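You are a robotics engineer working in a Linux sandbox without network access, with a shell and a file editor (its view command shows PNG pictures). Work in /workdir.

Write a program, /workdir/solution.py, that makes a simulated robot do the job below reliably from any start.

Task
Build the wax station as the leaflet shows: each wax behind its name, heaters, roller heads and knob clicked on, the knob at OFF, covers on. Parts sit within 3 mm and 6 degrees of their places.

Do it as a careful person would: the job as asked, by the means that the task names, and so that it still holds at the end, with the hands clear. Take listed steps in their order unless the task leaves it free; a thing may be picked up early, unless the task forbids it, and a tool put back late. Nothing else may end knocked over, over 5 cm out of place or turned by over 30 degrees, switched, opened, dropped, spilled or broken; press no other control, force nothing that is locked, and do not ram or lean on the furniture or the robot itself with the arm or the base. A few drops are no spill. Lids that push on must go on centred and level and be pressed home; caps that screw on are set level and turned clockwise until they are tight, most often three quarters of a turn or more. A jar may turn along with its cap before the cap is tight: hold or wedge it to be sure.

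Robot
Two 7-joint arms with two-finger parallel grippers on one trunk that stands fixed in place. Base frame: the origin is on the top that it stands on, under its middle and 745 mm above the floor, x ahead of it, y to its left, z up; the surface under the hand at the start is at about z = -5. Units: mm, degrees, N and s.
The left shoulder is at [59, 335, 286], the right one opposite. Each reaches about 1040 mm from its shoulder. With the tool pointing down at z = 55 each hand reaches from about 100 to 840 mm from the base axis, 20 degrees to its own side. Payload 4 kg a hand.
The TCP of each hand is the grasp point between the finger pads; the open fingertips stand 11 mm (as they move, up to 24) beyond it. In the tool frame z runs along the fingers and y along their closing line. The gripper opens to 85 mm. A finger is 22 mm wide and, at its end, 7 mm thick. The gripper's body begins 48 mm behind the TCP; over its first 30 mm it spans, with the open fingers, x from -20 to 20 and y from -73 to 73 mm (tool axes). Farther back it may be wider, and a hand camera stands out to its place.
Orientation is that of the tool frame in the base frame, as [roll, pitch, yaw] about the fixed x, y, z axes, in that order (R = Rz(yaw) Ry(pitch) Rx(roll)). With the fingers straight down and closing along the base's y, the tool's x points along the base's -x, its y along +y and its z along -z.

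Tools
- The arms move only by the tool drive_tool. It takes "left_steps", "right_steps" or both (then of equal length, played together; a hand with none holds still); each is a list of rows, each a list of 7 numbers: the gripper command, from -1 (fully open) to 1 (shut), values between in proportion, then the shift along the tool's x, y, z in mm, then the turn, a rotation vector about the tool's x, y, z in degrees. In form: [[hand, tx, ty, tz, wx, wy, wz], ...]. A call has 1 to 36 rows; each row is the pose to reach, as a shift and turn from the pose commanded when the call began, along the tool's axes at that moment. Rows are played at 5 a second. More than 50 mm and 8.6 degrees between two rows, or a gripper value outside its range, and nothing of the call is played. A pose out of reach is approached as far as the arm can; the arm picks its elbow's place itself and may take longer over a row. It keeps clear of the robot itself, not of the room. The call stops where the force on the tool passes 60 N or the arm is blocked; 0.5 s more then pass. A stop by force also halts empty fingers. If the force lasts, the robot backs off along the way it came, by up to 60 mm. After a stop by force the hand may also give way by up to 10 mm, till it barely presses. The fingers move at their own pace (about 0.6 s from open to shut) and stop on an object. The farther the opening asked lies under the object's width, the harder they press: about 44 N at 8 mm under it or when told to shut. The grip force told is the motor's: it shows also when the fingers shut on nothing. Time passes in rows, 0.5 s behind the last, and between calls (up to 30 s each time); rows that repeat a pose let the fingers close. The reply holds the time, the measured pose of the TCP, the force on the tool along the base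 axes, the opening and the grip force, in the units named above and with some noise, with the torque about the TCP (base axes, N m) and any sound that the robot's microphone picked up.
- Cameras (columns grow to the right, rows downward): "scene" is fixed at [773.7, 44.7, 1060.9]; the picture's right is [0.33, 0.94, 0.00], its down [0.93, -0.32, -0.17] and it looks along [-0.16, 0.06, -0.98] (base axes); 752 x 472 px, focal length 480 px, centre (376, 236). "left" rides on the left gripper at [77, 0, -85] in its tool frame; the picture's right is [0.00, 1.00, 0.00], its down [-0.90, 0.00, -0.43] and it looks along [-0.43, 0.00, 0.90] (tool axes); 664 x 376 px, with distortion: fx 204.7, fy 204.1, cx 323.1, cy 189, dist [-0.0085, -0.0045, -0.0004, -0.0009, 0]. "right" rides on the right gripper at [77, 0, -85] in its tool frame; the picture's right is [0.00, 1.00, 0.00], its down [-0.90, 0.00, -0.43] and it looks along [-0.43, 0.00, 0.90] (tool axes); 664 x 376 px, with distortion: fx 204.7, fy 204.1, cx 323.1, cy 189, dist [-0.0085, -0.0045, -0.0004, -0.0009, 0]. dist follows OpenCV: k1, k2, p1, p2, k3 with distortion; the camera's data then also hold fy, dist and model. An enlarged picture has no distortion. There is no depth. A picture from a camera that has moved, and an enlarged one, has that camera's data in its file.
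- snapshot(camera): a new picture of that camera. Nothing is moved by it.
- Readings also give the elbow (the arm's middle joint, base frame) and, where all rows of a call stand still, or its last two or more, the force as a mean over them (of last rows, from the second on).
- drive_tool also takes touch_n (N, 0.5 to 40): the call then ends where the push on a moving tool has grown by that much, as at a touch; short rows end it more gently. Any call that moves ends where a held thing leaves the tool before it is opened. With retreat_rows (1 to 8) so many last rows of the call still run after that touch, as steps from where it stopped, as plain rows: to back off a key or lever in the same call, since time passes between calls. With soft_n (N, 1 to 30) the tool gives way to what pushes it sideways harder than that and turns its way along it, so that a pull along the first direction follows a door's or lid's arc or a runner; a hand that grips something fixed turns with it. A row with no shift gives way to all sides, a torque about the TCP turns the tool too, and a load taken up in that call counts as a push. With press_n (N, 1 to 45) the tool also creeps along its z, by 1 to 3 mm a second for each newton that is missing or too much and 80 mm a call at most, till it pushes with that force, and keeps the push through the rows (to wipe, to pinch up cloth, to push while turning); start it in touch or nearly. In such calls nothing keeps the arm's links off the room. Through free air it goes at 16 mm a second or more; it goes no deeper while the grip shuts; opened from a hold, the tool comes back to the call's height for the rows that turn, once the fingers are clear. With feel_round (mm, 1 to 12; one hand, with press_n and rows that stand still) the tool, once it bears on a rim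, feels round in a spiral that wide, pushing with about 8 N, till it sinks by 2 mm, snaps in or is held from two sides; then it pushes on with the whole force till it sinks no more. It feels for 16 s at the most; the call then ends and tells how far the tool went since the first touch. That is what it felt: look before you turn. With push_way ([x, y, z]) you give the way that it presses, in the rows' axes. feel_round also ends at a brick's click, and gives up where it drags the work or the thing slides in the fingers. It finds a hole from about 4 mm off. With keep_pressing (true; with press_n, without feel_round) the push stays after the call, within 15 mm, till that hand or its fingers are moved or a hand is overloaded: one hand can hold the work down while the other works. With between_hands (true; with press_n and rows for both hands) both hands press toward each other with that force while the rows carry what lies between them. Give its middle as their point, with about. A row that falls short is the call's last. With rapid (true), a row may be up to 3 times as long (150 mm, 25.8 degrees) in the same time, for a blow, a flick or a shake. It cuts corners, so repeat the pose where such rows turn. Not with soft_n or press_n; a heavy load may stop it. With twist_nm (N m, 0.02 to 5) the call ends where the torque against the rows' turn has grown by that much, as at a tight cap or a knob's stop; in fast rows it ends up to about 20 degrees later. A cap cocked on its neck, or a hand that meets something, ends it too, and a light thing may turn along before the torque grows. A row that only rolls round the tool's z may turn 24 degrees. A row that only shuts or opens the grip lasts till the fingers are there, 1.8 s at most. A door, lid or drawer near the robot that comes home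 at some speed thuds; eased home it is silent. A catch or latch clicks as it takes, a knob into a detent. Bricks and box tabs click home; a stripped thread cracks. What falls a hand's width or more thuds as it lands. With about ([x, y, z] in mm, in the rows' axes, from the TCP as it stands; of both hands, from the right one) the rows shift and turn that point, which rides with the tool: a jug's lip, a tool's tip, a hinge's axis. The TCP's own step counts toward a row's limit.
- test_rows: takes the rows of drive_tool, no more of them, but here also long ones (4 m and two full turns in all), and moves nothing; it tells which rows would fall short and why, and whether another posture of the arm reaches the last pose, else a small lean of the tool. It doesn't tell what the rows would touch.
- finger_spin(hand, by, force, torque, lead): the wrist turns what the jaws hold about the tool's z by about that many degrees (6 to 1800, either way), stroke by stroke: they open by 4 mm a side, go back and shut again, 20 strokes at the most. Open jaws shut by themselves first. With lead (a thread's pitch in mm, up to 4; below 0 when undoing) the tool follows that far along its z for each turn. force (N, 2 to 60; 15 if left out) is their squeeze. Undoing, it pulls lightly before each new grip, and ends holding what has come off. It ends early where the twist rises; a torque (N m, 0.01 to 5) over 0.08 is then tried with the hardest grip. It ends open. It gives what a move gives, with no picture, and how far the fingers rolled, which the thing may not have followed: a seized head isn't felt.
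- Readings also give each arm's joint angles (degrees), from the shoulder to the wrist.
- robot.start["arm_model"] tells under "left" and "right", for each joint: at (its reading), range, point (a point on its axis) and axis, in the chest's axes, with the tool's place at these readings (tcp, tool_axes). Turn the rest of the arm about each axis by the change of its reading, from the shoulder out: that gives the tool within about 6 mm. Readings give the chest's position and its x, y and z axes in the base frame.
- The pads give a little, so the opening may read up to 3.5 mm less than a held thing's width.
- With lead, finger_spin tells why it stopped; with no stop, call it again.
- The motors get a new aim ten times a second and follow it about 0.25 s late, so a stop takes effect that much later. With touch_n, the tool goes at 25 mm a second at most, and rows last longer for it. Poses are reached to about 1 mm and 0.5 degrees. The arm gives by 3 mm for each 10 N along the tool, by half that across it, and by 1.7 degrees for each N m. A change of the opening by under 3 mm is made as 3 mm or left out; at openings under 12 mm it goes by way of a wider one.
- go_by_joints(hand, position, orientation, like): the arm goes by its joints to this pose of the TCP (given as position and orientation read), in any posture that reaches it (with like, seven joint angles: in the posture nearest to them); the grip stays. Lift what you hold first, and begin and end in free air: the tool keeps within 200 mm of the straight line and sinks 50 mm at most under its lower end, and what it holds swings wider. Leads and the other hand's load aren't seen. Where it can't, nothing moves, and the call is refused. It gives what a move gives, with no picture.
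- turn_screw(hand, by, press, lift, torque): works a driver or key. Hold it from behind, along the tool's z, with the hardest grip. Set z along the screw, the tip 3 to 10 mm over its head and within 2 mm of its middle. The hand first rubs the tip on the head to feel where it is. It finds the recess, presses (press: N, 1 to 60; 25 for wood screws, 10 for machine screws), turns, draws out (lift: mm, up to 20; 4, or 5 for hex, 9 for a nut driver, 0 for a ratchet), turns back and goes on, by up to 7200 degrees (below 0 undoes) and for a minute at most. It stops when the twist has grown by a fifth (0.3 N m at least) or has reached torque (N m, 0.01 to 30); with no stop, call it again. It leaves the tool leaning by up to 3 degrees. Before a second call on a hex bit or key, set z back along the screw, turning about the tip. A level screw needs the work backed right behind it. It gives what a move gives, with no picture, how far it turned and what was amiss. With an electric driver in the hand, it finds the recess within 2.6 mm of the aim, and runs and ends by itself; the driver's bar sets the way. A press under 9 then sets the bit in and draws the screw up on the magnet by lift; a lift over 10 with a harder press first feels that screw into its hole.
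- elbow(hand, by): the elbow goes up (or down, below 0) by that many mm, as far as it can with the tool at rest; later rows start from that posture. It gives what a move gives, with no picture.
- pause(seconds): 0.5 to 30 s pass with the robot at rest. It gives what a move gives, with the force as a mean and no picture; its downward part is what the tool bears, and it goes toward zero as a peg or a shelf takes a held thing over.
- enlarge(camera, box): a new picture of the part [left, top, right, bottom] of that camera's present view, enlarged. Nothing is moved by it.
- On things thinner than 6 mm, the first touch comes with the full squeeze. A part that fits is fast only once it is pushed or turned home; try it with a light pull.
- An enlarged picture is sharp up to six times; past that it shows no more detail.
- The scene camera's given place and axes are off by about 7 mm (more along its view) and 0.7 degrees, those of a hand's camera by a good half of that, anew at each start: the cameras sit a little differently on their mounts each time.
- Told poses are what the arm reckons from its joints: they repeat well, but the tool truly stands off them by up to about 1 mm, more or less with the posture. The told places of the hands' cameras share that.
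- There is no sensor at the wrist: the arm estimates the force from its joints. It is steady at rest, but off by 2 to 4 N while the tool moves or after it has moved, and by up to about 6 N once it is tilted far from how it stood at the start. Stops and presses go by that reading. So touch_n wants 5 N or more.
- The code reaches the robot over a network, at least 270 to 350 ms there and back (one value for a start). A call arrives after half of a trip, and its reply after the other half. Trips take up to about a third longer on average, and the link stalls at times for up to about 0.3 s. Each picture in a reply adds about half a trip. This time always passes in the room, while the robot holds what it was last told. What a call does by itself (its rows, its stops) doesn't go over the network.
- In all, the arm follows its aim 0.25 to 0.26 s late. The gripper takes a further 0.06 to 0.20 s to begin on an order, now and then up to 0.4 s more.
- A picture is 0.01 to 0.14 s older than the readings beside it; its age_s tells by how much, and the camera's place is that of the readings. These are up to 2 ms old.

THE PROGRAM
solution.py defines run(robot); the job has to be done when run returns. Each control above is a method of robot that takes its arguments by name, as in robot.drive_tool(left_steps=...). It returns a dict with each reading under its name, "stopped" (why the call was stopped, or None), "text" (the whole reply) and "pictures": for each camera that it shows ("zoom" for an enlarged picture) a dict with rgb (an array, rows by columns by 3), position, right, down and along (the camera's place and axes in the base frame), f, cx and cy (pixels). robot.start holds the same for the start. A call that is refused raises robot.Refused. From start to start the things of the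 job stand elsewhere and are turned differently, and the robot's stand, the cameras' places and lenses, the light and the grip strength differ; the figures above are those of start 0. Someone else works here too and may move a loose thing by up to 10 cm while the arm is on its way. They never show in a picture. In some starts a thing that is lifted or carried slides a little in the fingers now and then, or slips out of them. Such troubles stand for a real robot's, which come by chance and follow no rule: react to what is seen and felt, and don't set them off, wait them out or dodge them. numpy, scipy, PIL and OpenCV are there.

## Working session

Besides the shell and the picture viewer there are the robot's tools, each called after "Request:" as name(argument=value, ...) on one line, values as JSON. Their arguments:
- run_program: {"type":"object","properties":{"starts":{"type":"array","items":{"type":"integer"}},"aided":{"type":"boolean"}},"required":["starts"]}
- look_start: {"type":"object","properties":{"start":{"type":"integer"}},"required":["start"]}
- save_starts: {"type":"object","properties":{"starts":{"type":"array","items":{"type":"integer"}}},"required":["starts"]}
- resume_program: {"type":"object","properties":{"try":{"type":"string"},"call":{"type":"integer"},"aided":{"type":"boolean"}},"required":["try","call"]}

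Start 0 reads:
time_s: 0.0
left_position: [484.3, 245.8, 252.9]
left_orientation: [-180.0, 0.0, -180.0]
left_wrist_force: [0.0, 0.0, 0.0]
left_torque: [0.0, 0.0, 0.0]
left_width: 85.2
left_finger_force: 0.0
left_joint angles: [-11.3, 23.0, -32.0, 91.8, 12.9, 68.9, 156.7]
left_elbow: [217.0, 368.0, 674.1]
right_position: [442.0, -126.2, 330.1]
right_orientation: [-180.0, 0.0, 180.0]
right_wrist_force: [0.0, 0.0, 0.0]
right_torque: [0.0, 0.0, 0.0]
right_width: 85.2
right_finger_force: 0.0
right_joint angles: [2.3, 20.9, -37.6, 81.1, 12.6, 82.3, 140.2]
right_elbow: [206.1, -331.1, 680.1]
chest position: [-0.0, -0.1, 285.7]
chest axes: [[1.0, -0.0005, 0.0], [0.0005, 1.0, 0.0], [0.0, 0.0, 1.0]]
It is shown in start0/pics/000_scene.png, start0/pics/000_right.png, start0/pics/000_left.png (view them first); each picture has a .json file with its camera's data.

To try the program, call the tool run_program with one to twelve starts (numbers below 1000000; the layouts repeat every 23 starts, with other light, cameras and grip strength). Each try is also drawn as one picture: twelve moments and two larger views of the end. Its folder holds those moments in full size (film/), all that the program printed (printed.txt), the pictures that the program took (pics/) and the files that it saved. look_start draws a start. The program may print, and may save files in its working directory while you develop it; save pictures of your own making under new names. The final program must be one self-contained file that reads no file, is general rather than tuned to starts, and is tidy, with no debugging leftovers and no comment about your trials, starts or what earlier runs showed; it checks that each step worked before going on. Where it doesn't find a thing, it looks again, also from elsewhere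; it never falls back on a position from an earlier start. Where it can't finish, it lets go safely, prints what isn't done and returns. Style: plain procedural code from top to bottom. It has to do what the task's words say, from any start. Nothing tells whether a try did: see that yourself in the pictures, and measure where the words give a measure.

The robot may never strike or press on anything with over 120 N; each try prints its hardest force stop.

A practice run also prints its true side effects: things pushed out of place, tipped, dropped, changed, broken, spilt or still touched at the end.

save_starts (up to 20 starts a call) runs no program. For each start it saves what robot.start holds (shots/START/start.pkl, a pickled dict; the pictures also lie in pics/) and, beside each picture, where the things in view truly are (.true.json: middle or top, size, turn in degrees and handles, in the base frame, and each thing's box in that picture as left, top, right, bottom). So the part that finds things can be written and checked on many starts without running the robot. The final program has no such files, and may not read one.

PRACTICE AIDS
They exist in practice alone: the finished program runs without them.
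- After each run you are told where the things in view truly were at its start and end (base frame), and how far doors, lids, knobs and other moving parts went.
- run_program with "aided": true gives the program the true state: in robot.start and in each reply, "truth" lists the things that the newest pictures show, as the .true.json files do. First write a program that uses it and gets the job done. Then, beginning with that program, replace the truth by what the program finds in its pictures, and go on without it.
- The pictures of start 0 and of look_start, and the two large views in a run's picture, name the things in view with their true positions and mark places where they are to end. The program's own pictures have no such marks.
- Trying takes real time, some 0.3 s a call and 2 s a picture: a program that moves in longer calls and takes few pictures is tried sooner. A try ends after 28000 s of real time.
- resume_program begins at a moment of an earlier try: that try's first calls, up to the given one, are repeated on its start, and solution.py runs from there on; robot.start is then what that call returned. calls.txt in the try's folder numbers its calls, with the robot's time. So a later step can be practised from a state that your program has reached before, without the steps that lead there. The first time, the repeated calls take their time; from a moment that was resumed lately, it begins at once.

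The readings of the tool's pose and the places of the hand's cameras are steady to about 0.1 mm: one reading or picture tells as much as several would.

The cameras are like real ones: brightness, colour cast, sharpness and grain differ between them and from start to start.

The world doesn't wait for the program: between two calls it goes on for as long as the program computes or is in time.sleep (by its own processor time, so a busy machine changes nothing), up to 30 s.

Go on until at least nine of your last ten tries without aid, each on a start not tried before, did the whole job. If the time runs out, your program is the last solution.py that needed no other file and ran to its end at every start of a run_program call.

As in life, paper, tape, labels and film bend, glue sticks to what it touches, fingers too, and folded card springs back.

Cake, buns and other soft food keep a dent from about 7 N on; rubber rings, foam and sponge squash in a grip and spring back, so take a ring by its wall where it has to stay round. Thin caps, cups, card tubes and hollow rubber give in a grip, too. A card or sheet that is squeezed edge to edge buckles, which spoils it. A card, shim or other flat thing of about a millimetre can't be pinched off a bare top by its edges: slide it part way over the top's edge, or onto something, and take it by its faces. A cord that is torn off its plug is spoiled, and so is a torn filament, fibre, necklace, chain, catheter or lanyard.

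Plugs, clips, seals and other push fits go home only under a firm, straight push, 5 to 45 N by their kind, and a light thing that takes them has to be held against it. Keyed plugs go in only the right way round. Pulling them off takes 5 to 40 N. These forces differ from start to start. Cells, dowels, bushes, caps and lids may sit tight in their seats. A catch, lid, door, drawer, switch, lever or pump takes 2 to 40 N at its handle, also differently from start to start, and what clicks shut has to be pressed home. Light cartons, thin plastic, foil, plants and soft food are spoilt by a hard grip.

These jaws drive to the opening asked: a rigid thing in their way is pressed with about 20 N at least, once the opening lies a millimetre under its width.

```bash
cd /workdir; ls -laR . | head -50; cat start0/pics/*.json; nproc; free -g; python3 -c "import cv2,scipy,numpy;print(cv2.__version__,scipy.__version__,numpy.__version__)"
```

```text
.:
total 16
drwxr-xr-x  4 agent agent 4096 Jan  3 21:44 .
drwxr-xr-x 22 root  root  4096 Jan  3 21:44 ..
drwxr-xr-x  2 agent agent 4096 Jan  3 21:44 pics
drwxr-xr-x  3 agent agent 4096 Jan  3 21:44 start0

./pics:
total 8
drwxr-xr-x 2 agent agent 4096 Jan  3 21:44 .
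drwxr-xr-x 4 agent agent 4096 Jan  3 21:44 ..

./start0:
total 12
drwxr-xr-x 3 agent agent 4096 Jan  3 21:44 .
drwxr-xr-x 4 agent agent 4096 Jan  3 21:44 ..
drwxr-xr-x 2 agent agent 4096 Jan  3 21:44 pics

./start0/pics:
total 1232
drwxr-xr-x 2 agent agent   4096 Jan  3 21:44 .
drwxr-xr-x 3 agent agent   4096 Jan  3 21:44 ..
-rw-r--r-- 1 agent agent    272 Jan  1  1970 000_left.json
-rw-r--r-- 1 agent agent 378104 Jan  1  1970 000_left.png
-rw-r--r-- 1 agent agent    274 Jan  1  1970 000_right.json
-rw-r--r-- 1 agent agent 347218 Jan  1  1970 000_right.png
-rw-r--r-- 1 agent agent    194 Jan  1  1970 000_scene.json
-rw-r--r-- 1 agent agent 511815 Jan  1  1970 000_scene.png
{"position": [407.6, 244.8, 337.9], "right": [0.0005, 1.0, 0.0012], "down": [0.9031, -0.0009, 0.4293], "along": [0.4293, 0.0009, -0.9031], "f": 204.7, "cx": 323.1, "cy": 189.0, "fy": 204.1, "dist": [-0.0085, -0.0045, -0.0004, -0.0009, 0], "model": "radial", "age_s": 0.02}{"position": [365.1, -126.5, 415.5], "right": [0.0008, 1.0, 0.0014], "down": [0.9026, -0.0013, 0.4304], "along": [0.4304, 0.0009, -0.9026], "f": 204.7, "cx": 323.1, "cy": 189.0, "fy": 204.1, "dist": [-0.0085, -0.0045, -0.0004, -0.0009, 0], "model": "radial", "age_s": 0.025}{"position": [773.7, 44.7, 1060.9], "right": [0.3276, 0.9448, 0.0], "down": [0.9303, -0.3226, -0.1744], "along": [-0.1648, 0.0571, -0.9847], "f": 480.1, "cx": 376.0, "cy": 236.0, "age_s": 0.117}2
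               total        used        free      shared  buff/cache   available
Mem:               3           0           3           0           0           3
Swap:              0           0           0
4.12.0 1.16.1 2.3.5
```

View /workdir/start0/pics/000_scene.png

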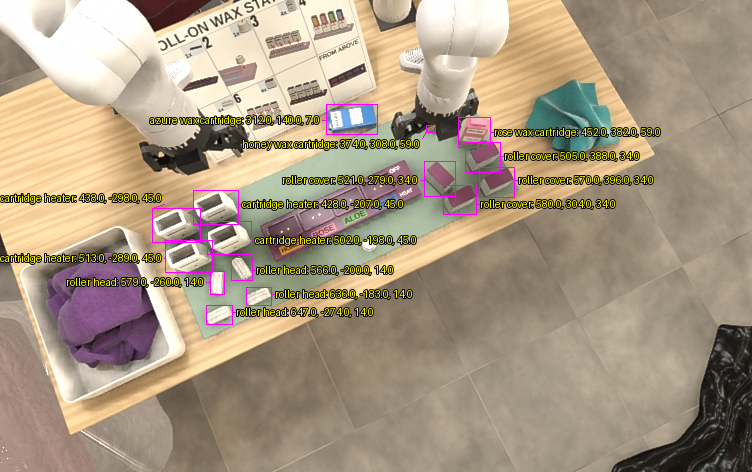

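View /workdir/start0/pics/000_right.png

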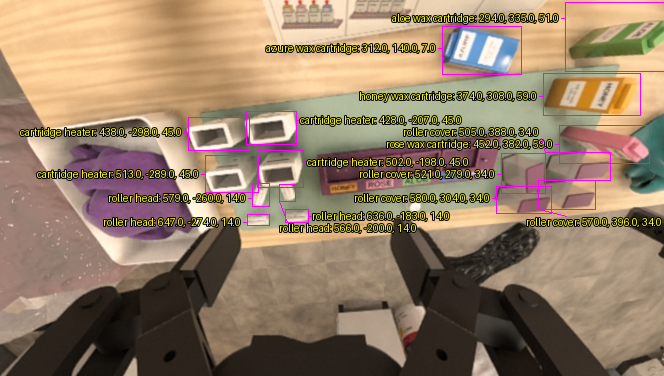

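View /workdir/start0/pics/000_left.png

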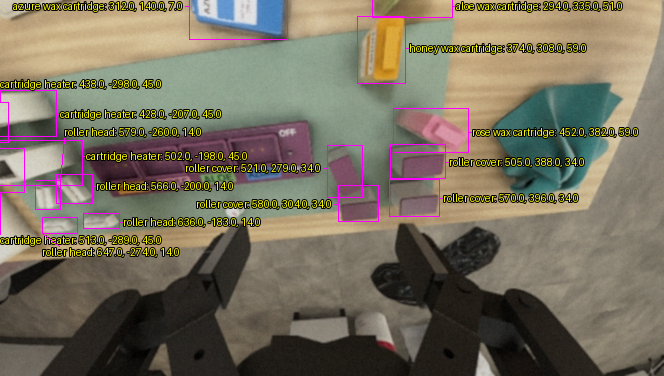

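Request:
save_starts(starts=[0,1,2,3,4,5,6,7,8,9,10,11,12,13,14,15,16,17,18,19])

```text
shots/0: start.pkl, pics/000_scene.true.json, pics/000_right.true.json, pics/000_left.true.json
start 1: the simulator could not run this start; take another
shots/2: start.pkl, pics/000_scene.true.json, pics/000_right.true.json, pics/000_left.true.json
shots/3: start.pkl, pics/000_scene.true.json, pics/000_right.true.json, pics/000_left.true.json
shots/4: start.pkl, pics/000_scene.true.json, pics/000_right.true.json, pics/000_left.true.json
shots/5: start.pkl, pics/000_scene.true.json, pics/000_right.true.json, pics/000_left.true.json
shots/6: start.pkl, pics/000_scene.true.json, pics/000_right.true.json, pics/000_left.true.json
shots/7: start.pkl, pics/000_scene.true.json, pics/000_right.true.json, pics/000_left.true.json
shots/8: start.pkl, pics/000_scene.true.json, pics/000_right.true.json, pics/000_left.true.json
shots/9: start.pkl, pics/000_scene.true.json, pics/000_right.true.json, pics/000_left.true.json
shots/10: start.pkl, pics/000_scene.true.json, pics/000_right.true.json, pics/000_left.true.json
shots/11: start.pkl, pics/000_scene.true.json, pics/000_right.true.json, pics/000_left.true.json
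shots/12: start.pkl, pics/000_scene.true.json, pics/000_right.true.json, pics/000_left.true.json
shots/13: start.pkl, pics/000_scene.true.json, pics/000_right.true.json, pics/000_left.true.json
shots/14: start.pkl, pics/000_scene.true.json, pics/000_right.true.json, pics/000_left.true.json
shots/15: start.pkl, pics/000_scene.true.json, pics/000_right.true.json, pics/000_left.true.json
shots/16: start.pkl, pics/000_scene.true.json, pics/000_right.true.json, pics/000_left.true.json
shots/17: start.pkl, pics/000_scene.true.json, pics/000_right.true.json, pics/000_left.true.json
shots/18: start.pkl, pics/000_scene.true.json, pics/000_right.true.json, pics/000_left.true.json
shots/19: start.pkl, pics/000_scene.true.json, pics/000_right.true.json, pics/000_left.true.json
```

```bash
cd /workdir; ls -R shots | head -30; cat shots/0/pics/*scene.true.json
```

```text
shots:
0
10
11
12
13
14
15
16
17
18
19
2
3
4
5
6
7
8
9

shots/0:
pics
start.pkl

shots/0/pics:
000_left.json
000_left.png
000_left.true.json
000_right.json
{"time_s": 0.0, "things": [{"name": "honey wax cartridge", "centre": [374.0, 308.0, 59.0], "size": [50.0, 24.0, 113.0], "yaw": 1.0, "tilt": 0, "foot_top_z": [3.0, 116.0], "box": [426, 125, 435, 132]}, {"name": "roller cover", "centre": [580.0, 304.0, 34.0], "size": [58.0, 32.0, 62.0], "yaw": 97.0, "tilt": 0, "foot_top_z": [3.0, 65.0], "box": [443, 185, 476, 214]}, {"name": "rose wax cartridge", "centre": [452.0, 382.0, 59.0], "size": [50.0, 24.0, 113.0], "yaw": -116.0, "tilt": 0, "foot_top_z": [3.0, 116.0], "box": [458, 117, 490, 147]}, {"name": "roller cover", "centre": [570.0, 396.0, 34.0], "size": [58.0, 32.0, 62.0], "yaw": 97.0, "tilt": 0, "foot_top_z": [3.0, 65.0], "box": [479, 167, 514, 197]}, {"name": "aloe wax cartridge", "centre": [294.0, 335.0, 51.0],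 "size": [50.0, 24.0, 113.0], "yaw": -48.0, "tilt": 0, "foot_top_z": [-5.0, 108.0]}, {"name": "roller cover", "centre": [521.0, 279.0, 34.0], "size": [58.0, 32.0, 62.0], "yaw": 24.0, "tilt": 0, "foot_top_z": [3.0, 65.0], "box": [424, 161, 455, 196]}, {"name": "azure wax cartridge", "centre": [312.0, 140.0, 7.0], "size": [50.0, 24.0, 113.0], "yaw": -9.0, "tilt": 90, "foot_top_z": [-5.0, 19.0], "box": [326, 104, 377, 134]}, {"name": "roller cover", "centre": [505.0, 388.0, 34.0], "size": [58.0, 32.0, 62.0], "yaw": 97.0, "tilt": 0, "foot_top_z": [3.0, 65.0], "box": [465, 142, 500, 172]}, {"name": "cartridge heater", "centre": [502.0, -198.0, 45.0], "size": [64.0, 38.0, 85.0], "yaw": 97.0, "tilt": 0, "foot_top_z": [3.0, 88.0], "box": [207, 221, 251, 254]}, {"name": "roller head", "centre": [636.0, -183.0, 14.0], "size": [49.0, 23.0, 23.0], "yaw": 97.0, "tilt": 0, "foot_top_z": [3.0, 26.0], "box": [246, 287, 271, 305]}, {"name": "cartridge heater", "centre": [513.0, -289.0, 45.0], "size": [64.0, 38.0, 85.0], "yaw": 97.0, "tilt": 0, "foot_top_z": [3.0, 88.0], "box": [165, 240, 212, 272]}, {"name": "roller head", "centre": [647.0, -274.0, 14.0], "size": [49.0, 23.0, 23.0], "yaw": 97.0, "tilt": 0, "foot_top_z": [3.0, 26.0], "box": [206, 305, 232, 324]}, {"name": "cartridge heater", "centre": [428.0, -207.0, 45.0], "size": [64.0, 38.0, 85.0], "yaw": 97.0, "tilt": 0, "foot_top_z": [3.0, 88.0], "box": [193, 190, 238, 224]}, {"name": "roller head", "centre": [566.0, -200.0, 14.0], "size": [49.0, 23.0, 23.0], "yaw": 15.0, "tilt": 0, "foot_top_z": [3.0, 26.0], "box": [231, 257, 252, 280]}, {"name": "cartridge heater", "centre": [438.0, -298.0, 45.0], "size": [64.0, 38.0, 85.0], "yaw": 97.0, "tilt": 0, "foot_top_z": [3.0, 88.0], "box": [152, 208, 200, 242]}, {"name": "roller head", "centre":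 [579.0, -260.0, 14.0], "size": [49.0, 23.0, 23.0], "yaw": -23.0, "tilt": 0, "foot_top_z": [3.0, 26.0], "box": [210, 271, 224, 294]}]}
```

Request:
save_starts(starts=[20,21,22,24,23,47])

```text
shots/20: start.pkl, pics/000_scene.true.json, pics/000_right.true.json, pics/000_left.true.json
shots/21: start.pkl, pics/000_scene.true.json, pics/000_right.true.json, pics/000_left.true.json
shots/22: start.pkl, pics/000_scene.true.json, pics/000_right.true.json, pics/000_left.true.json
start 24: the simulator could not run this start; take another
shots/23: start.pkl, pics/000_scene.true.json, pics/000_right.true.json, pics/000_left.true.json
start 47: the simulator could not run this start; take another
```

```bash
cd /workdir; python3 -c "
import pickle
d=pickle.load(open('shots/0/start.pkl','rb'))
for k,v in d.items():
    if k=='pictures':
        for c,p in v.items(): print(c,{a:(b if a!='rgb' else b.shape) for a,b in p.items()})
    else: print(k,repr(v))
"
python3 -c "
import cv2,numpy as np,glob,os
ids=sorted(int(x) for x in os.listdir('shots'))
for k in range(0,len(ids),6):
    ims=[cv2.imread(f'shots/{i}/pics/000_scene.png') for i in ids[k:k+6]]
    for im,i in zip(ims,ids[k:k+6]): cv2.putText(im,str(i),(10,460),0,1,(0,0,255),2)
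    while len(ims)<6: ims.append(ims[0]*0)
    cv2.imwrite(f'pics/m{k//6}.png',np.vstack([np.hstack(ims[j:j+2]) for j in (0,2,4)]))
"
```

```text
stopped None
text 'time_s: 0.0\nleft_position: [484.3, 245.8, 252.9]\nleft_orientation: [-180.0, 0.0, -180.0]\nleft_wrist_force: [0.0, 0.0, 0.0]\nleft_torque: [0.0, 0.0, 0.0]\nleft_width: 85.2\nleft_finger_force: 0.0\nleft_joint angles: [-11.3, 23.0, -32.0, 91.8, 12.9, 68.9, 156.7]\nleft_elbow: [217.0, 368.0, 674.1]\nright_position: [442.0, -126.2, 330.1]\nright_orientation: [-180.0, 0.0, 180.0]\nright_wrist_force: [0.0, 0.0, 0.0]\nright_torque: [0.0, 0.0, 0.0]\nright_width: 85.2\nright_finger_force: 0.0\nright_joint angles: [2.3, 20.9, -37.6, 81.1, 12.6, 82.3, 140.2]\nright_elbow: [206.1, -331.1, 680.1]\nchest position: [-0.0, -0.1, 285.7]\nchest axes: [[1.0, -0.0005, 0.0], [0.0005, 1.0, 0.0], [0.0, 0.0, 1.0]]'
time_s 0.0
left_position [484.3, 245.8, 252.9]
left_orientation [-180.0, 0.0, -180.0]
left_wrist_force [0.0, 0.0, 0.0]
left_torque [0.0, 0.0, 0.0]
left_width 85.2
left_finger_force 0.0
left_joint angles [-11.3, 23.0, -32.0, 91.8, 12.9, 68.9, 156.7]
left_elbow [217.0, 368.0, 674.1]
right_position [442.0, -126.2, 330.1]
right_orientation [-180.0, 0.0, 180.0]
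right_wrist_force [0.0, 0.0, 0.0]
right_torque [0.0, 0.0, 0.0]
right_width 85.2
right_finger_force 0.0
right_joint angles [2.3, 20.9, -37.6, 81.1, 12.6, 82.3, 140.2]
right_elbow [206.1, -331.1, 680.1]
chest position [-0.0, -0.1, 285.7]
chest axes [[1.0, -0.0005, 0.0], [0.0005, 1.0, 0.0], [0.0, 0.0, 1.0]]
scene {'position': array([ 773.7,   44.7, 1060.9]), 'right': array([0.3276, 0.9448, 0.    ]), 'down': array([ 0.9303, -0.3226, -0.1744]), 'along': array([-0.1648,  0.0571, -0.9847]), 'f': 480.1, 'cx': 376.0, 'cy': 236.0, 'age_s': 0.117, 'rgb': (472, 752, 3)}
right {'position': array([ 365.1, -126.5,  415.5]), 'right': array([8.0e-04, 1.0e+00, 1.4e-03]), 'down': array([ 0.9026, -0.0013,  0.4304]), 'along': array([ 4.304e-01,  9.000e-04, -9.026e-01]), 'f': 204.7, 'cx': 323.1, 'cy': 189.0, 'fy': 204.1, 'dist': array([-0.0085, -0.0045, -0.0004, -0.0009,  0.    ]), 'model': 'radial', 'age_s': 0.025, 'rgb': (376, 664, 3)}
left {'position': array([407.6, 244.8, 337.9]), 'right': array([5.0e-04, 1.0e+00, 1.2e-03]), 'down': array([ 9.031e-01, -9.000e-04,  4.293e-01]), 'along': array([ 4.293e-01,  9.000e-04, -9.031e-01]), 'f': 204.7, 'cx': 323.1, 'cy': 189.0, 'fy': 204.1, 'dist': array([-0.0085, -0.0045, -0.0004, -0.0009,  0.    ]), 'model': 'radial', 'age_s': 0.02, 'rgb': (376, 664, 3)}
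arm_model {'left': {'at': [-11.35, 23.04, -32.02, 91.78, 12.85, 68.92, 156.73], 'range': [[-175.0, 175.0], [-126.0, 126.0], [-175.0, 175.0], [2.0, 145.0], [-175.0, 175.0], [-117.0, 117.0], [-175.0, 175.0]], 'point': [[60.0, 330.0, -128.3], [58.9, 335.3, 0.0], [138.4, 357.7, 193.6], [217.2, 368.0, 388.5], [393.8, 285.3, 314.8], [484.5, 246.1, 276.6], [484.3, 245.9, 109.1]], 'axis': [[0.0, 0.0, -1.0], [-0.1967, 0.9805, 0.0], [0.3838, 0.077, 0.9202], [0.3116, 0.9273, -0.2076], [0.8569, -0.3686, -0.3603], [0.3952, 0.9186, 0.0], [-0.0007, 0.0003, -1.0]], 'slides': [False, False, False, False, False, False, False], 'tcp': [484.2, 246.0, -32.9], 'tool_axes': [[-1.0, 0.0002, 0.0007], [0.0002, 1.0, 0.0003], [-0.0007, 0.0003, -1.0]]}, 'right': {'at': [2.32, 20.87, -37.57, 81.09, 12.64, 82.26, 140.23], 'range': [[-175.0, 175.0], [-126.0, 126.0], [-175.0, 175.0], [2.0, 145.0], [-175.0, 175.0], [-117.0, 117.0], [-175.0, 175.0]], 'point': [[60.0, -330.0, -128.3], [60.2, -335.4, 0.0], [135.4, -338.7, 196.6], [206.4, -330.8, 394.6], [361.4, -193.8, 368.0], [442.0, -126.5, 353.8], [441.9, -126.3, 186.3]], 'axis': [[0.0, 0.0, 1.0], [-0.0405, 0.9992, 0.0], [-0.3559, -0.0144, -0.9344], [-0.6013, 0.769, 0.2172], [-0.7619, -0.6336, 0.1342], [-0.6394, 0.7689, 0.0004], [-0.0001, -0.0006, 1.0]], 'slides': [False, False, False, False, False, False, False], 'tcp': [441.9, -126.2, 44.3], 'tool_axes': [[-1.0, 0.0003, -0.0001], [0.0003, 1.0, 0.0006], [0.0001, 0.0006, -1.0]]}}
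```

View /workdir/pics/m0.png

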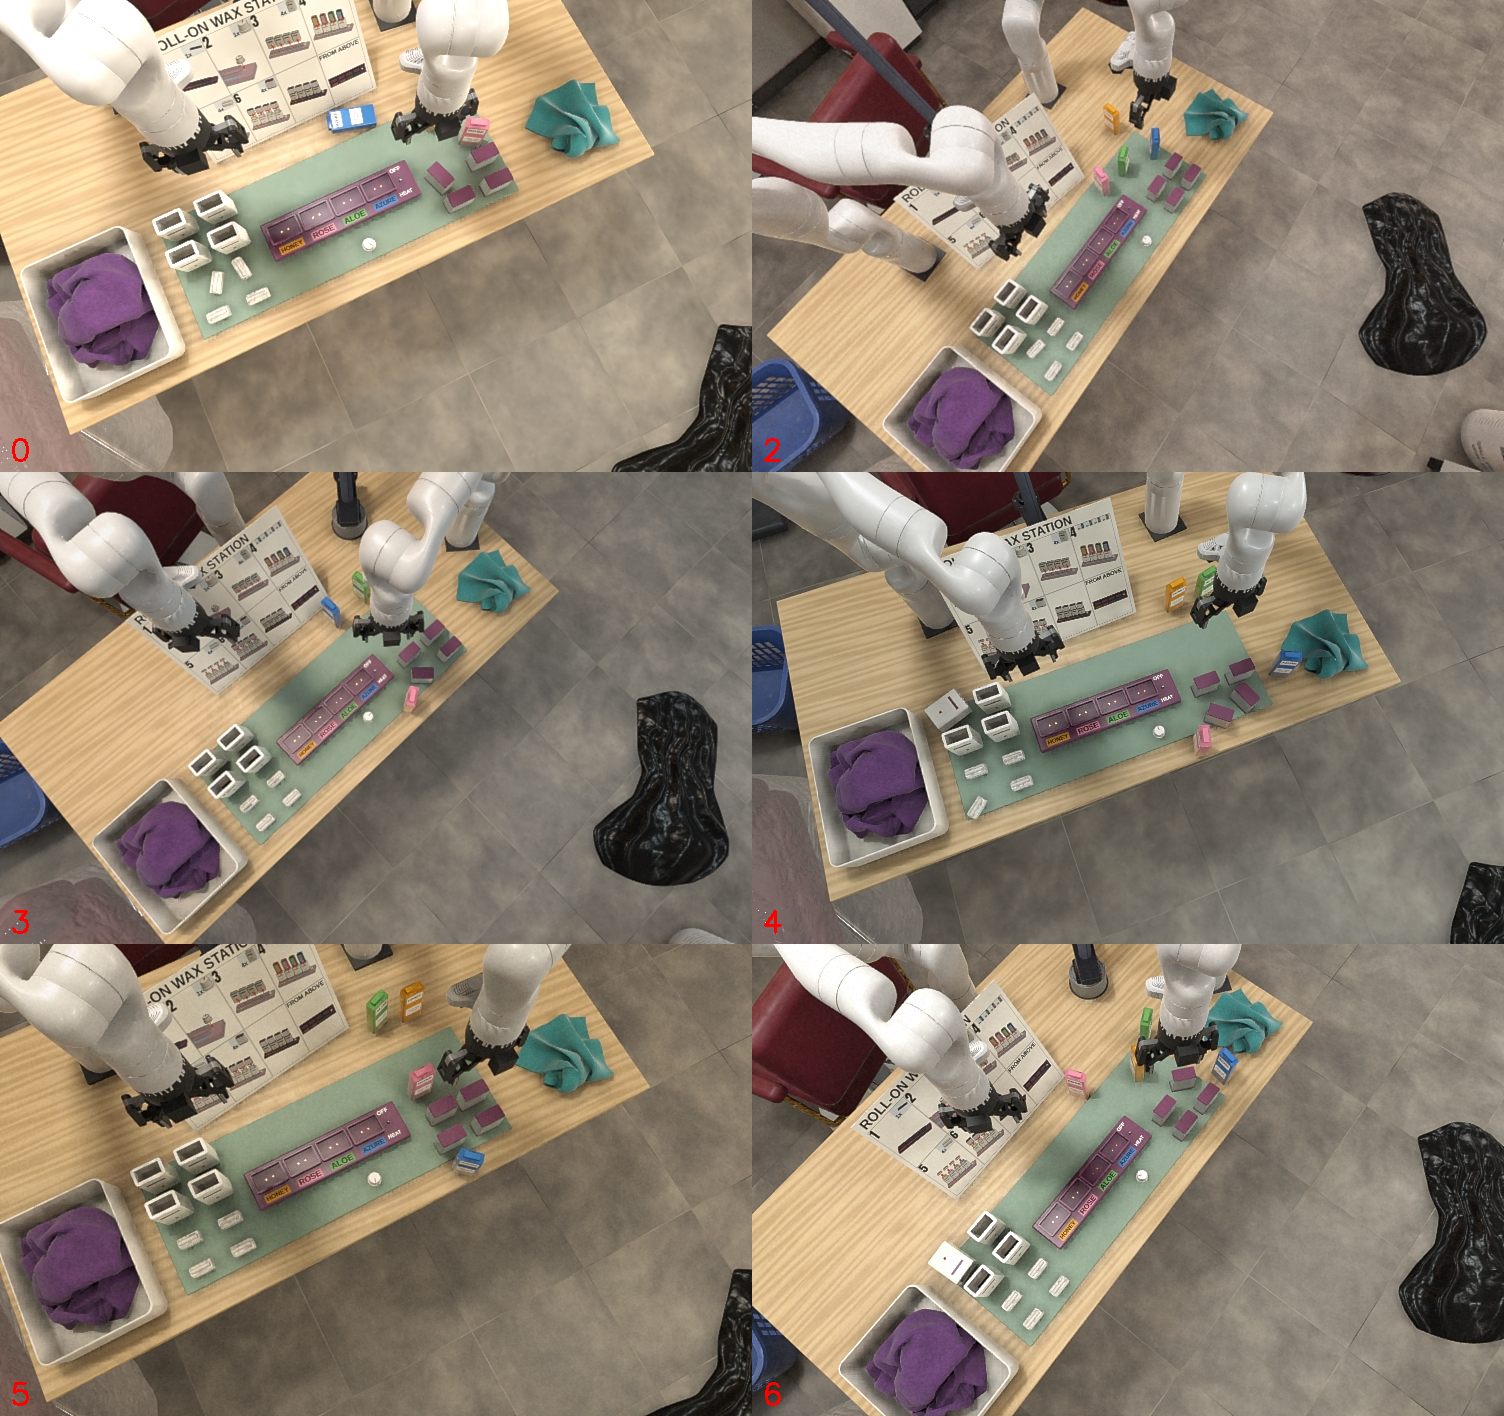

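View /workdir/pics/m1.png

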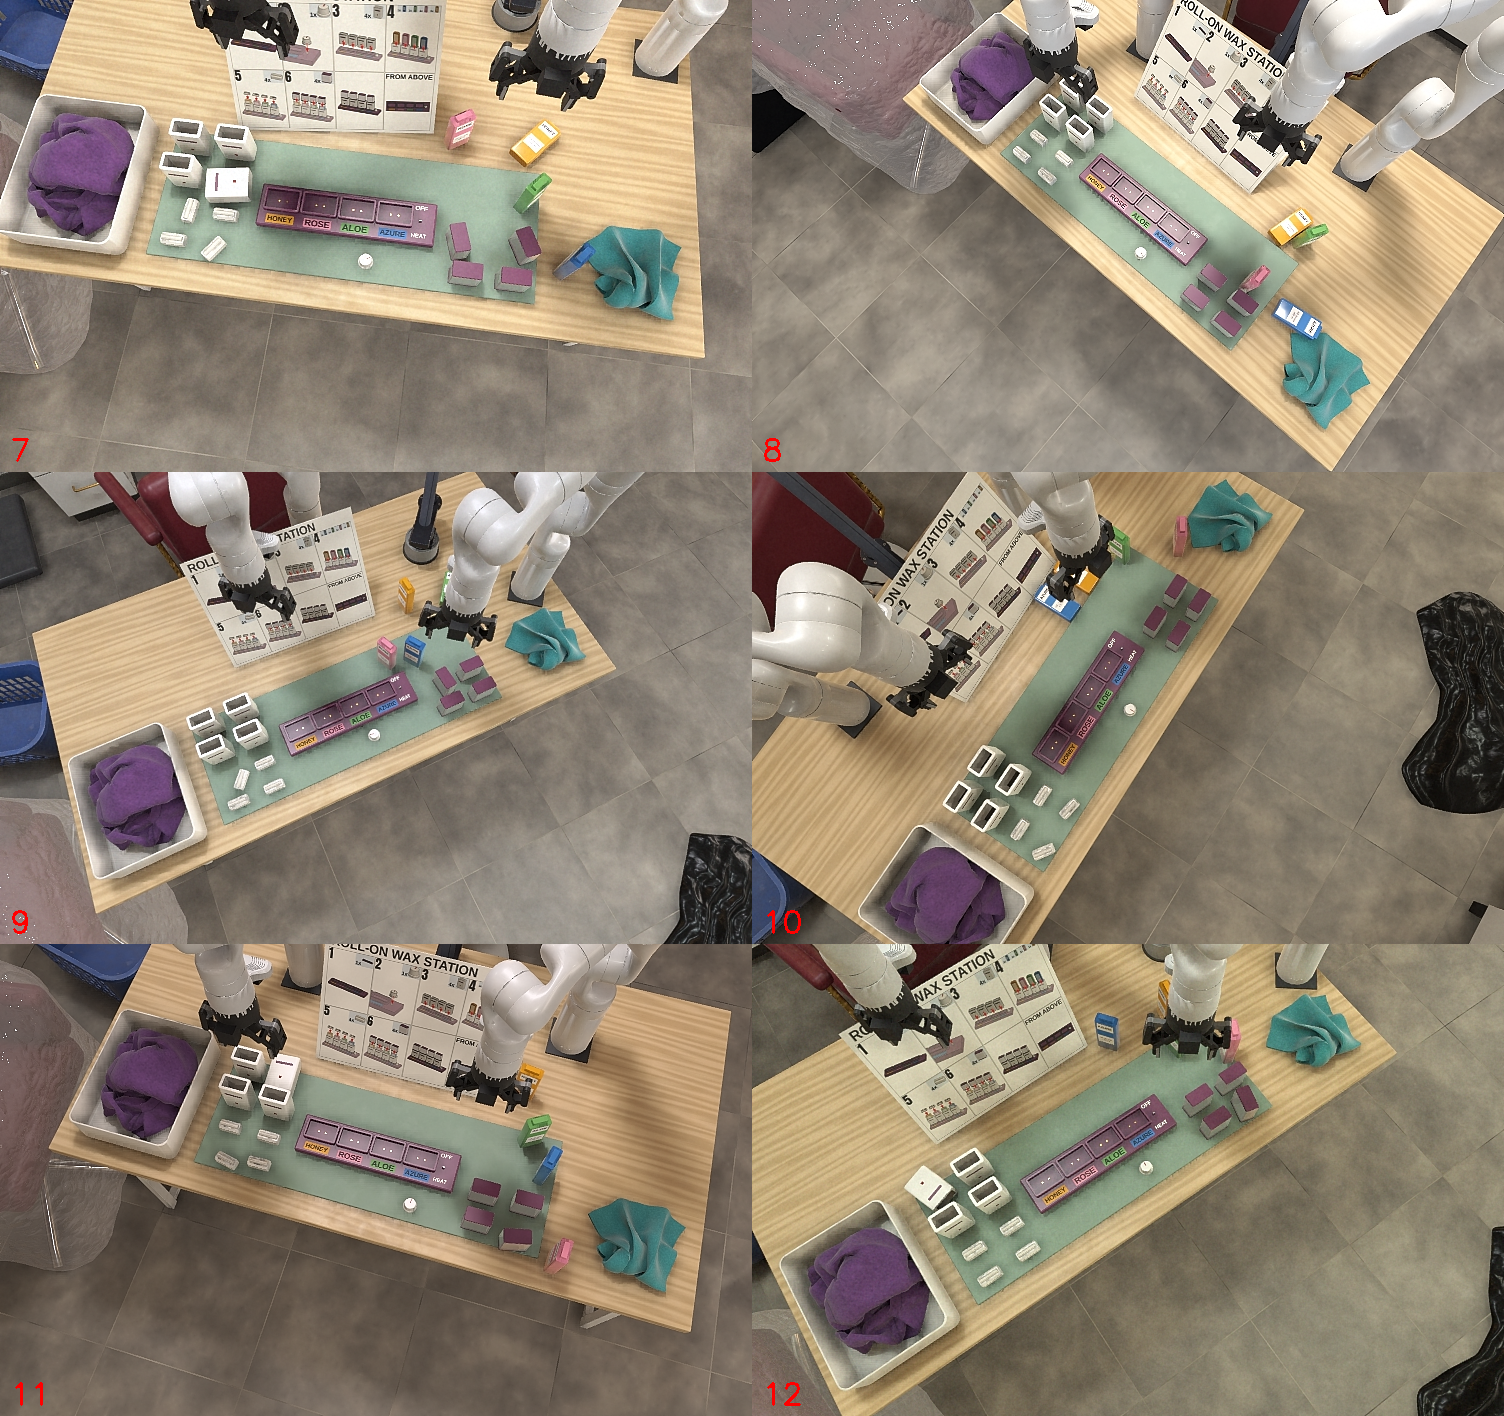

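View /workdir/pics/m2.png

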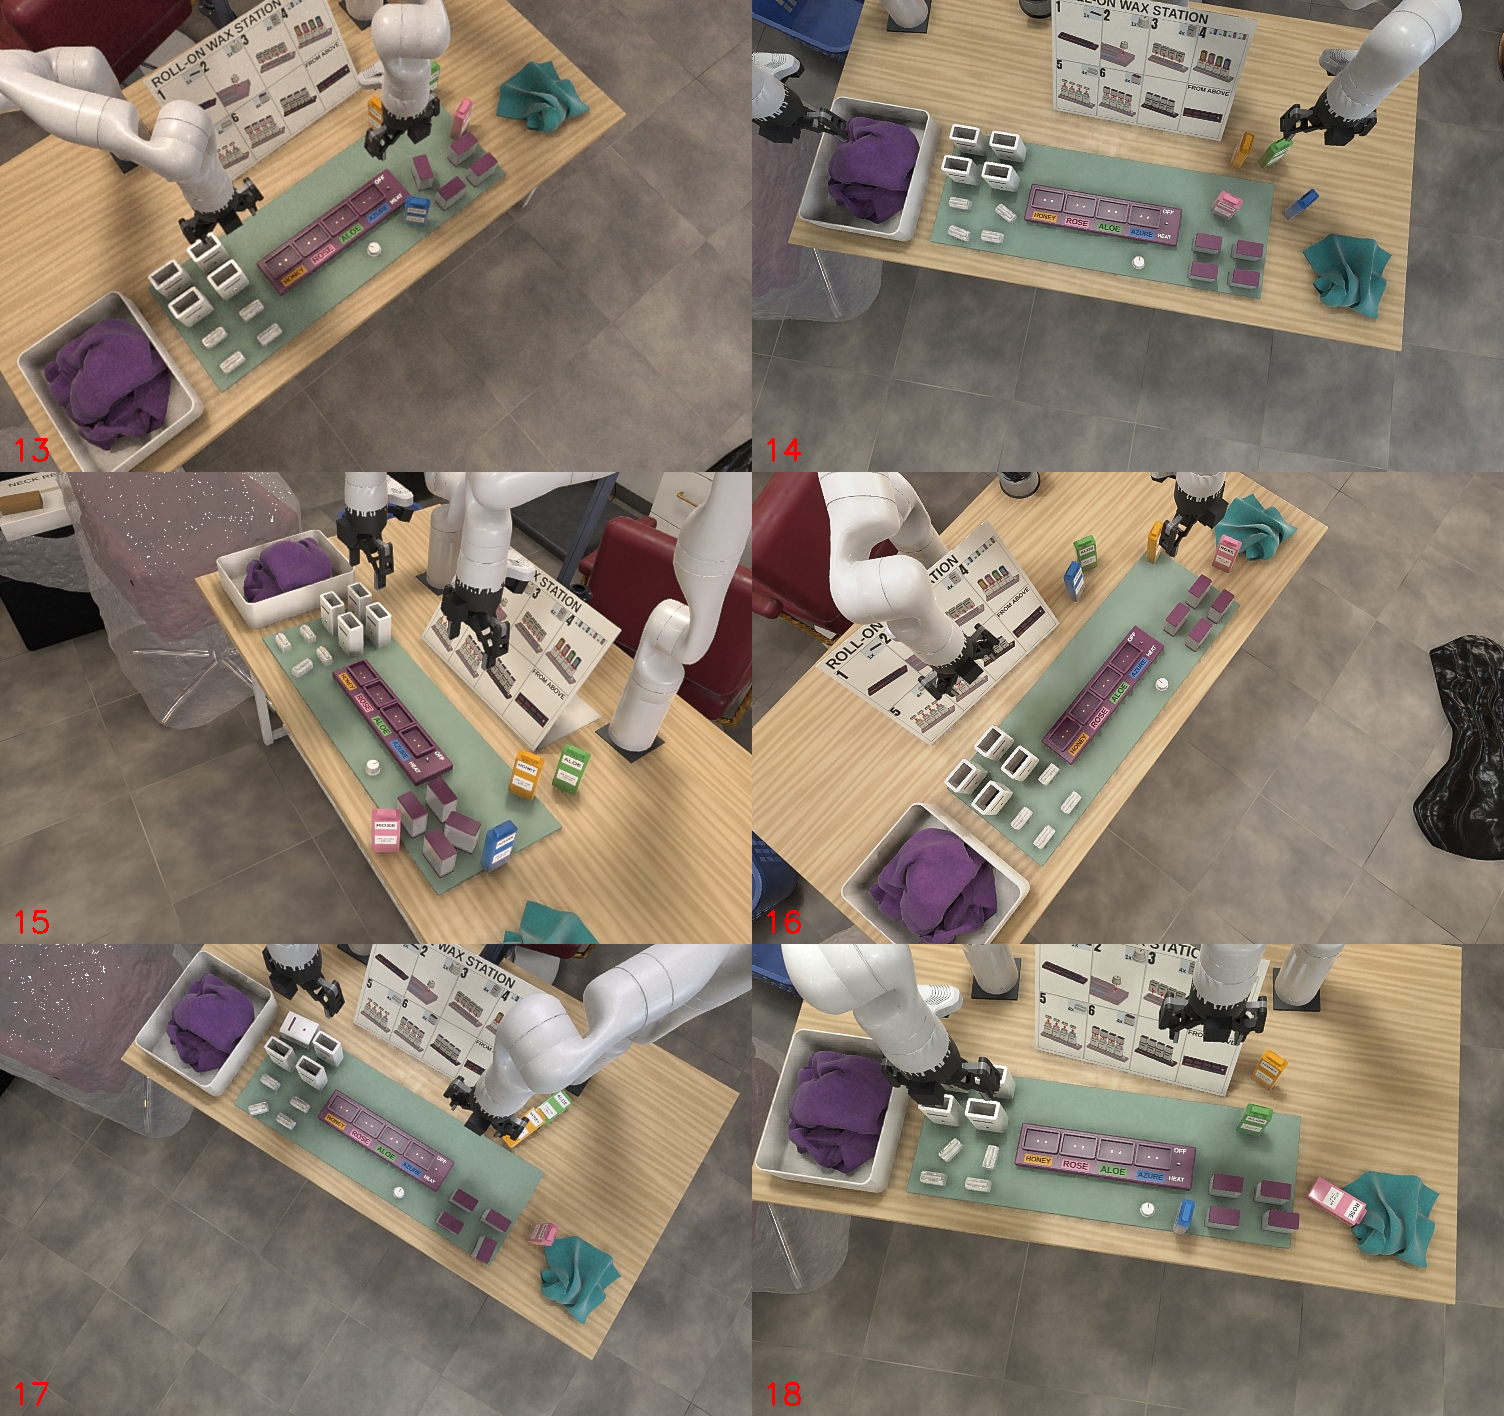

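View /workdir/pics/m3.png

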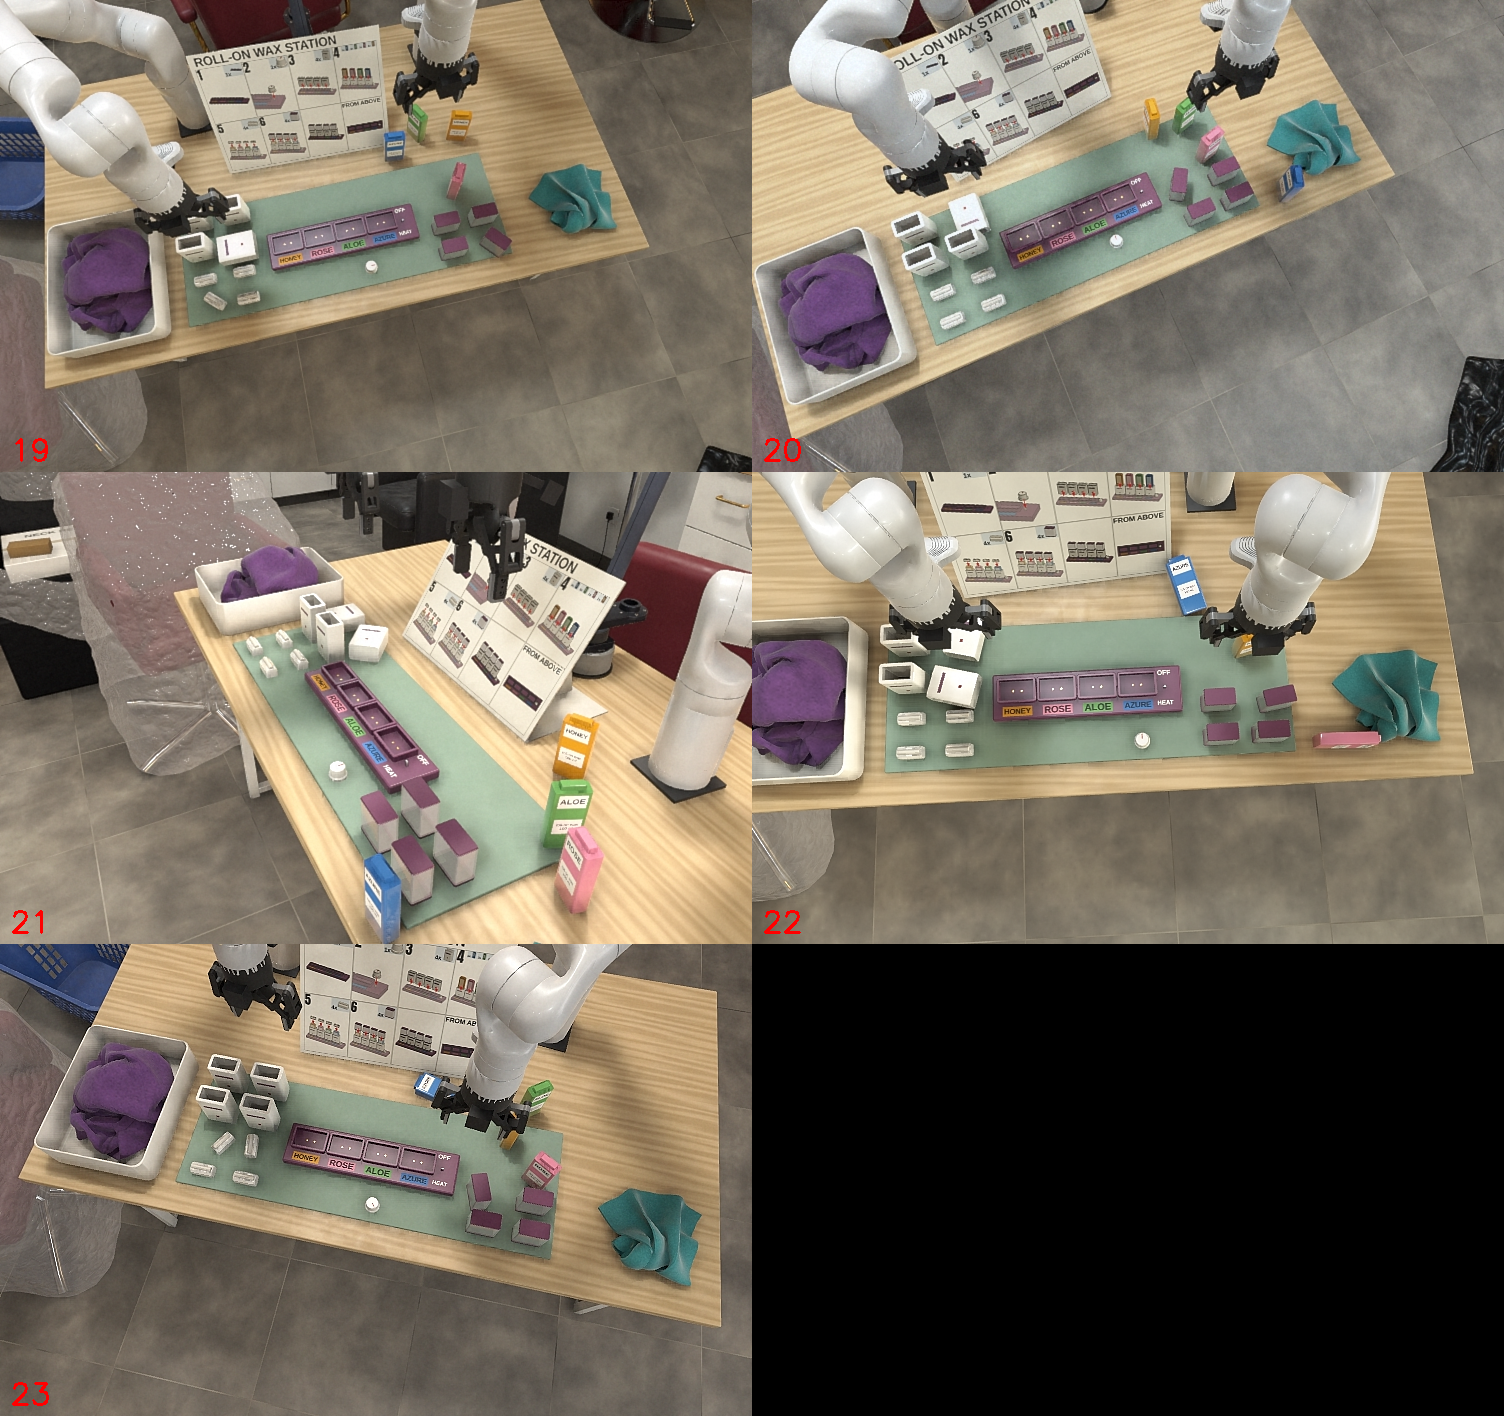

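```bash
cd /workdir; cat > solution.py <<'E'
import numpy as np, cv2, json
def run(robot):
    print(json.dumps(robot.start.get('truth')))
    for box in [(185,25,395,180),(190,50,290,115),(285,40,385,105),(210,110,310,175),(295,95,395,160),(265,195,425,280),(355,195,435,280),(160,190,280,320),(425,190,525,270),(375,95,485,205)]:
        r=robot.enlarge(camera='scene',box=list(box))
        p=r['pictures']['zoom']
        print({k:(v if k!='rgb' else v.shape) for k,v in p.items()})
    print(r['text']); print(r.keys())
E
python3 - <<'E'
import json,os
for i in sorted(int(x) for x in os.listdir('shots')):
    T={}
    for c in ['scene','left','right']:
        for t in json.load(open(f'shots/{i}/pics/000_{c}.true.json'))['things']:
            T[(t['name'],tuple(t['centre']))]=t
    print(i,len(T),set(t['name'] for t in T.values())-{'roller cover','roller head','cartridge heater'}-{a+' wax cartridge' for a in ['honey','rose','aloe','azure']}, [(t['name'][:5],t['centre'],t['yaw'],t['tilt']) for t in T.values() if t['tilt']], set(tuple(t['size']) for t in T.values()) if i<4 else '', sorted(set(t['foot_top_z'][0] for t in T.values())))
E
```

```text
0 16 set() [('azure', [312.0, 140.0, 7.0], -9.0, 90)] {(58.0, 32.0, 62.0), (49.0, 23.0, 23.0), (64.0, 38.0, 85.0), (50.0, 24.0, 113.0)} [-5.0, 3.0]
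2 16 set() [] {(58.0, 32.0, 62.0), (49.0, 23.0, 23.0), (64.0, 38.0, 85.0), (50.0, 24.0, 113.0)} [-4.0, 4.0]
3 16 set() [] {(58.0, 32.0, 62.0), (49.0, 23.0, 23.0), (64.0, 38.0, 85.0), (50.0, 24.0, 113.0)} [-3.0, 5.0]
4 16 set() [('cartr', [335.0, -392.0, 22.0], -166.0, 90)]  [-5.0, 3.0]
5 16 set() []  [-9.0, -1.0]
6 16 set() [('cartr', [684.0, -467.0, 26.0], 133.0, 90)]  [-1.0, 7.0]
7 16 set() [('honey', [332.0, 86.0, 12.0], 54.0, 90), ('cartr', [569.0, -522.0, 27.0], 13.0, 90)]  [0.0, 8.0]
8 16 set() [('honey', [313.0, 265.0, 11.0], -110.0, 90), ('azure', [511.0, 390.0, 13.0], 1.0, 89)]  [-2.0, -1.0, 7.0]
9 16 set() [('aloe ', [123.0, 115.0, 6.0], 91.0, 90)]  [-6.0, 2.0]
10 16 set() [('honey', [285.0, 265.0, 5.0], -85.0, 90), ('azure', [293.0, 181.0, 5.0], -85.0, 90)]  [-7.0, 1.0]
11 16 set() [('cartr', [362.0, -286.0, 23.0], -86.0, 90)]  [-4.0, 4.0]
12 16 set() [('cartr', [681.0, -473.0, 23.0], 148.0, 90)]  [-4.0, 4.0]
13 16 set() []  [2.0]
14 16 set() []  [-6.0, 2.0]
15 16 set() []  [-3.0, 5.0]
16 16 set() []  [-3.0, 5.0]
17 16 set() [('honey', [273.0, 302.0, 18.0], -109.0, 75), ('aloe ', [188.0, 337.0, 4.0], -109.0, 90), ('cartr', [376.0, -319.0, 19.0], 8.0, 90)]  [-9.0, -8.0, 0.0]
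18 16 set() [('rose ', [542.0, 398.0, 9.0], 149.0, 88)]  [-7.0, -6.0, 2.0]
19 16 set() [('cartr', [469.0, -297.0, 18.0], -4.0, 90)]  [-9.0, -1.0]
20 16 set() [('cartr', [481.0, -442.0, 20.0], 92.0, 90)]  [-7.0, 1.0]
21 16 set() [('cartr', [398.0, -195.0, 21.0], -34.0, 90), ('cartr', [419.0, -315.0, 21.0], -84.0, 90)]  [-6.0, 2.0]
22 16 set() [('rose ', [607.0, 545.0, 19.0], 74.0, 90), ('azure', [283.0, 265.0, 18.0], -72.0, 77), ('cartr', [469.0, -187.0, 21.0], -15.0, 90), ('cartr', [368.0, -167.0, 21.0], -103.0, 90)]  [-7.0, -6.0, 2.0]
23 16 set() [('azure', [311.0, 140.0, 9.0], -9.0, 90)]  [-3.0, 5.0]
```

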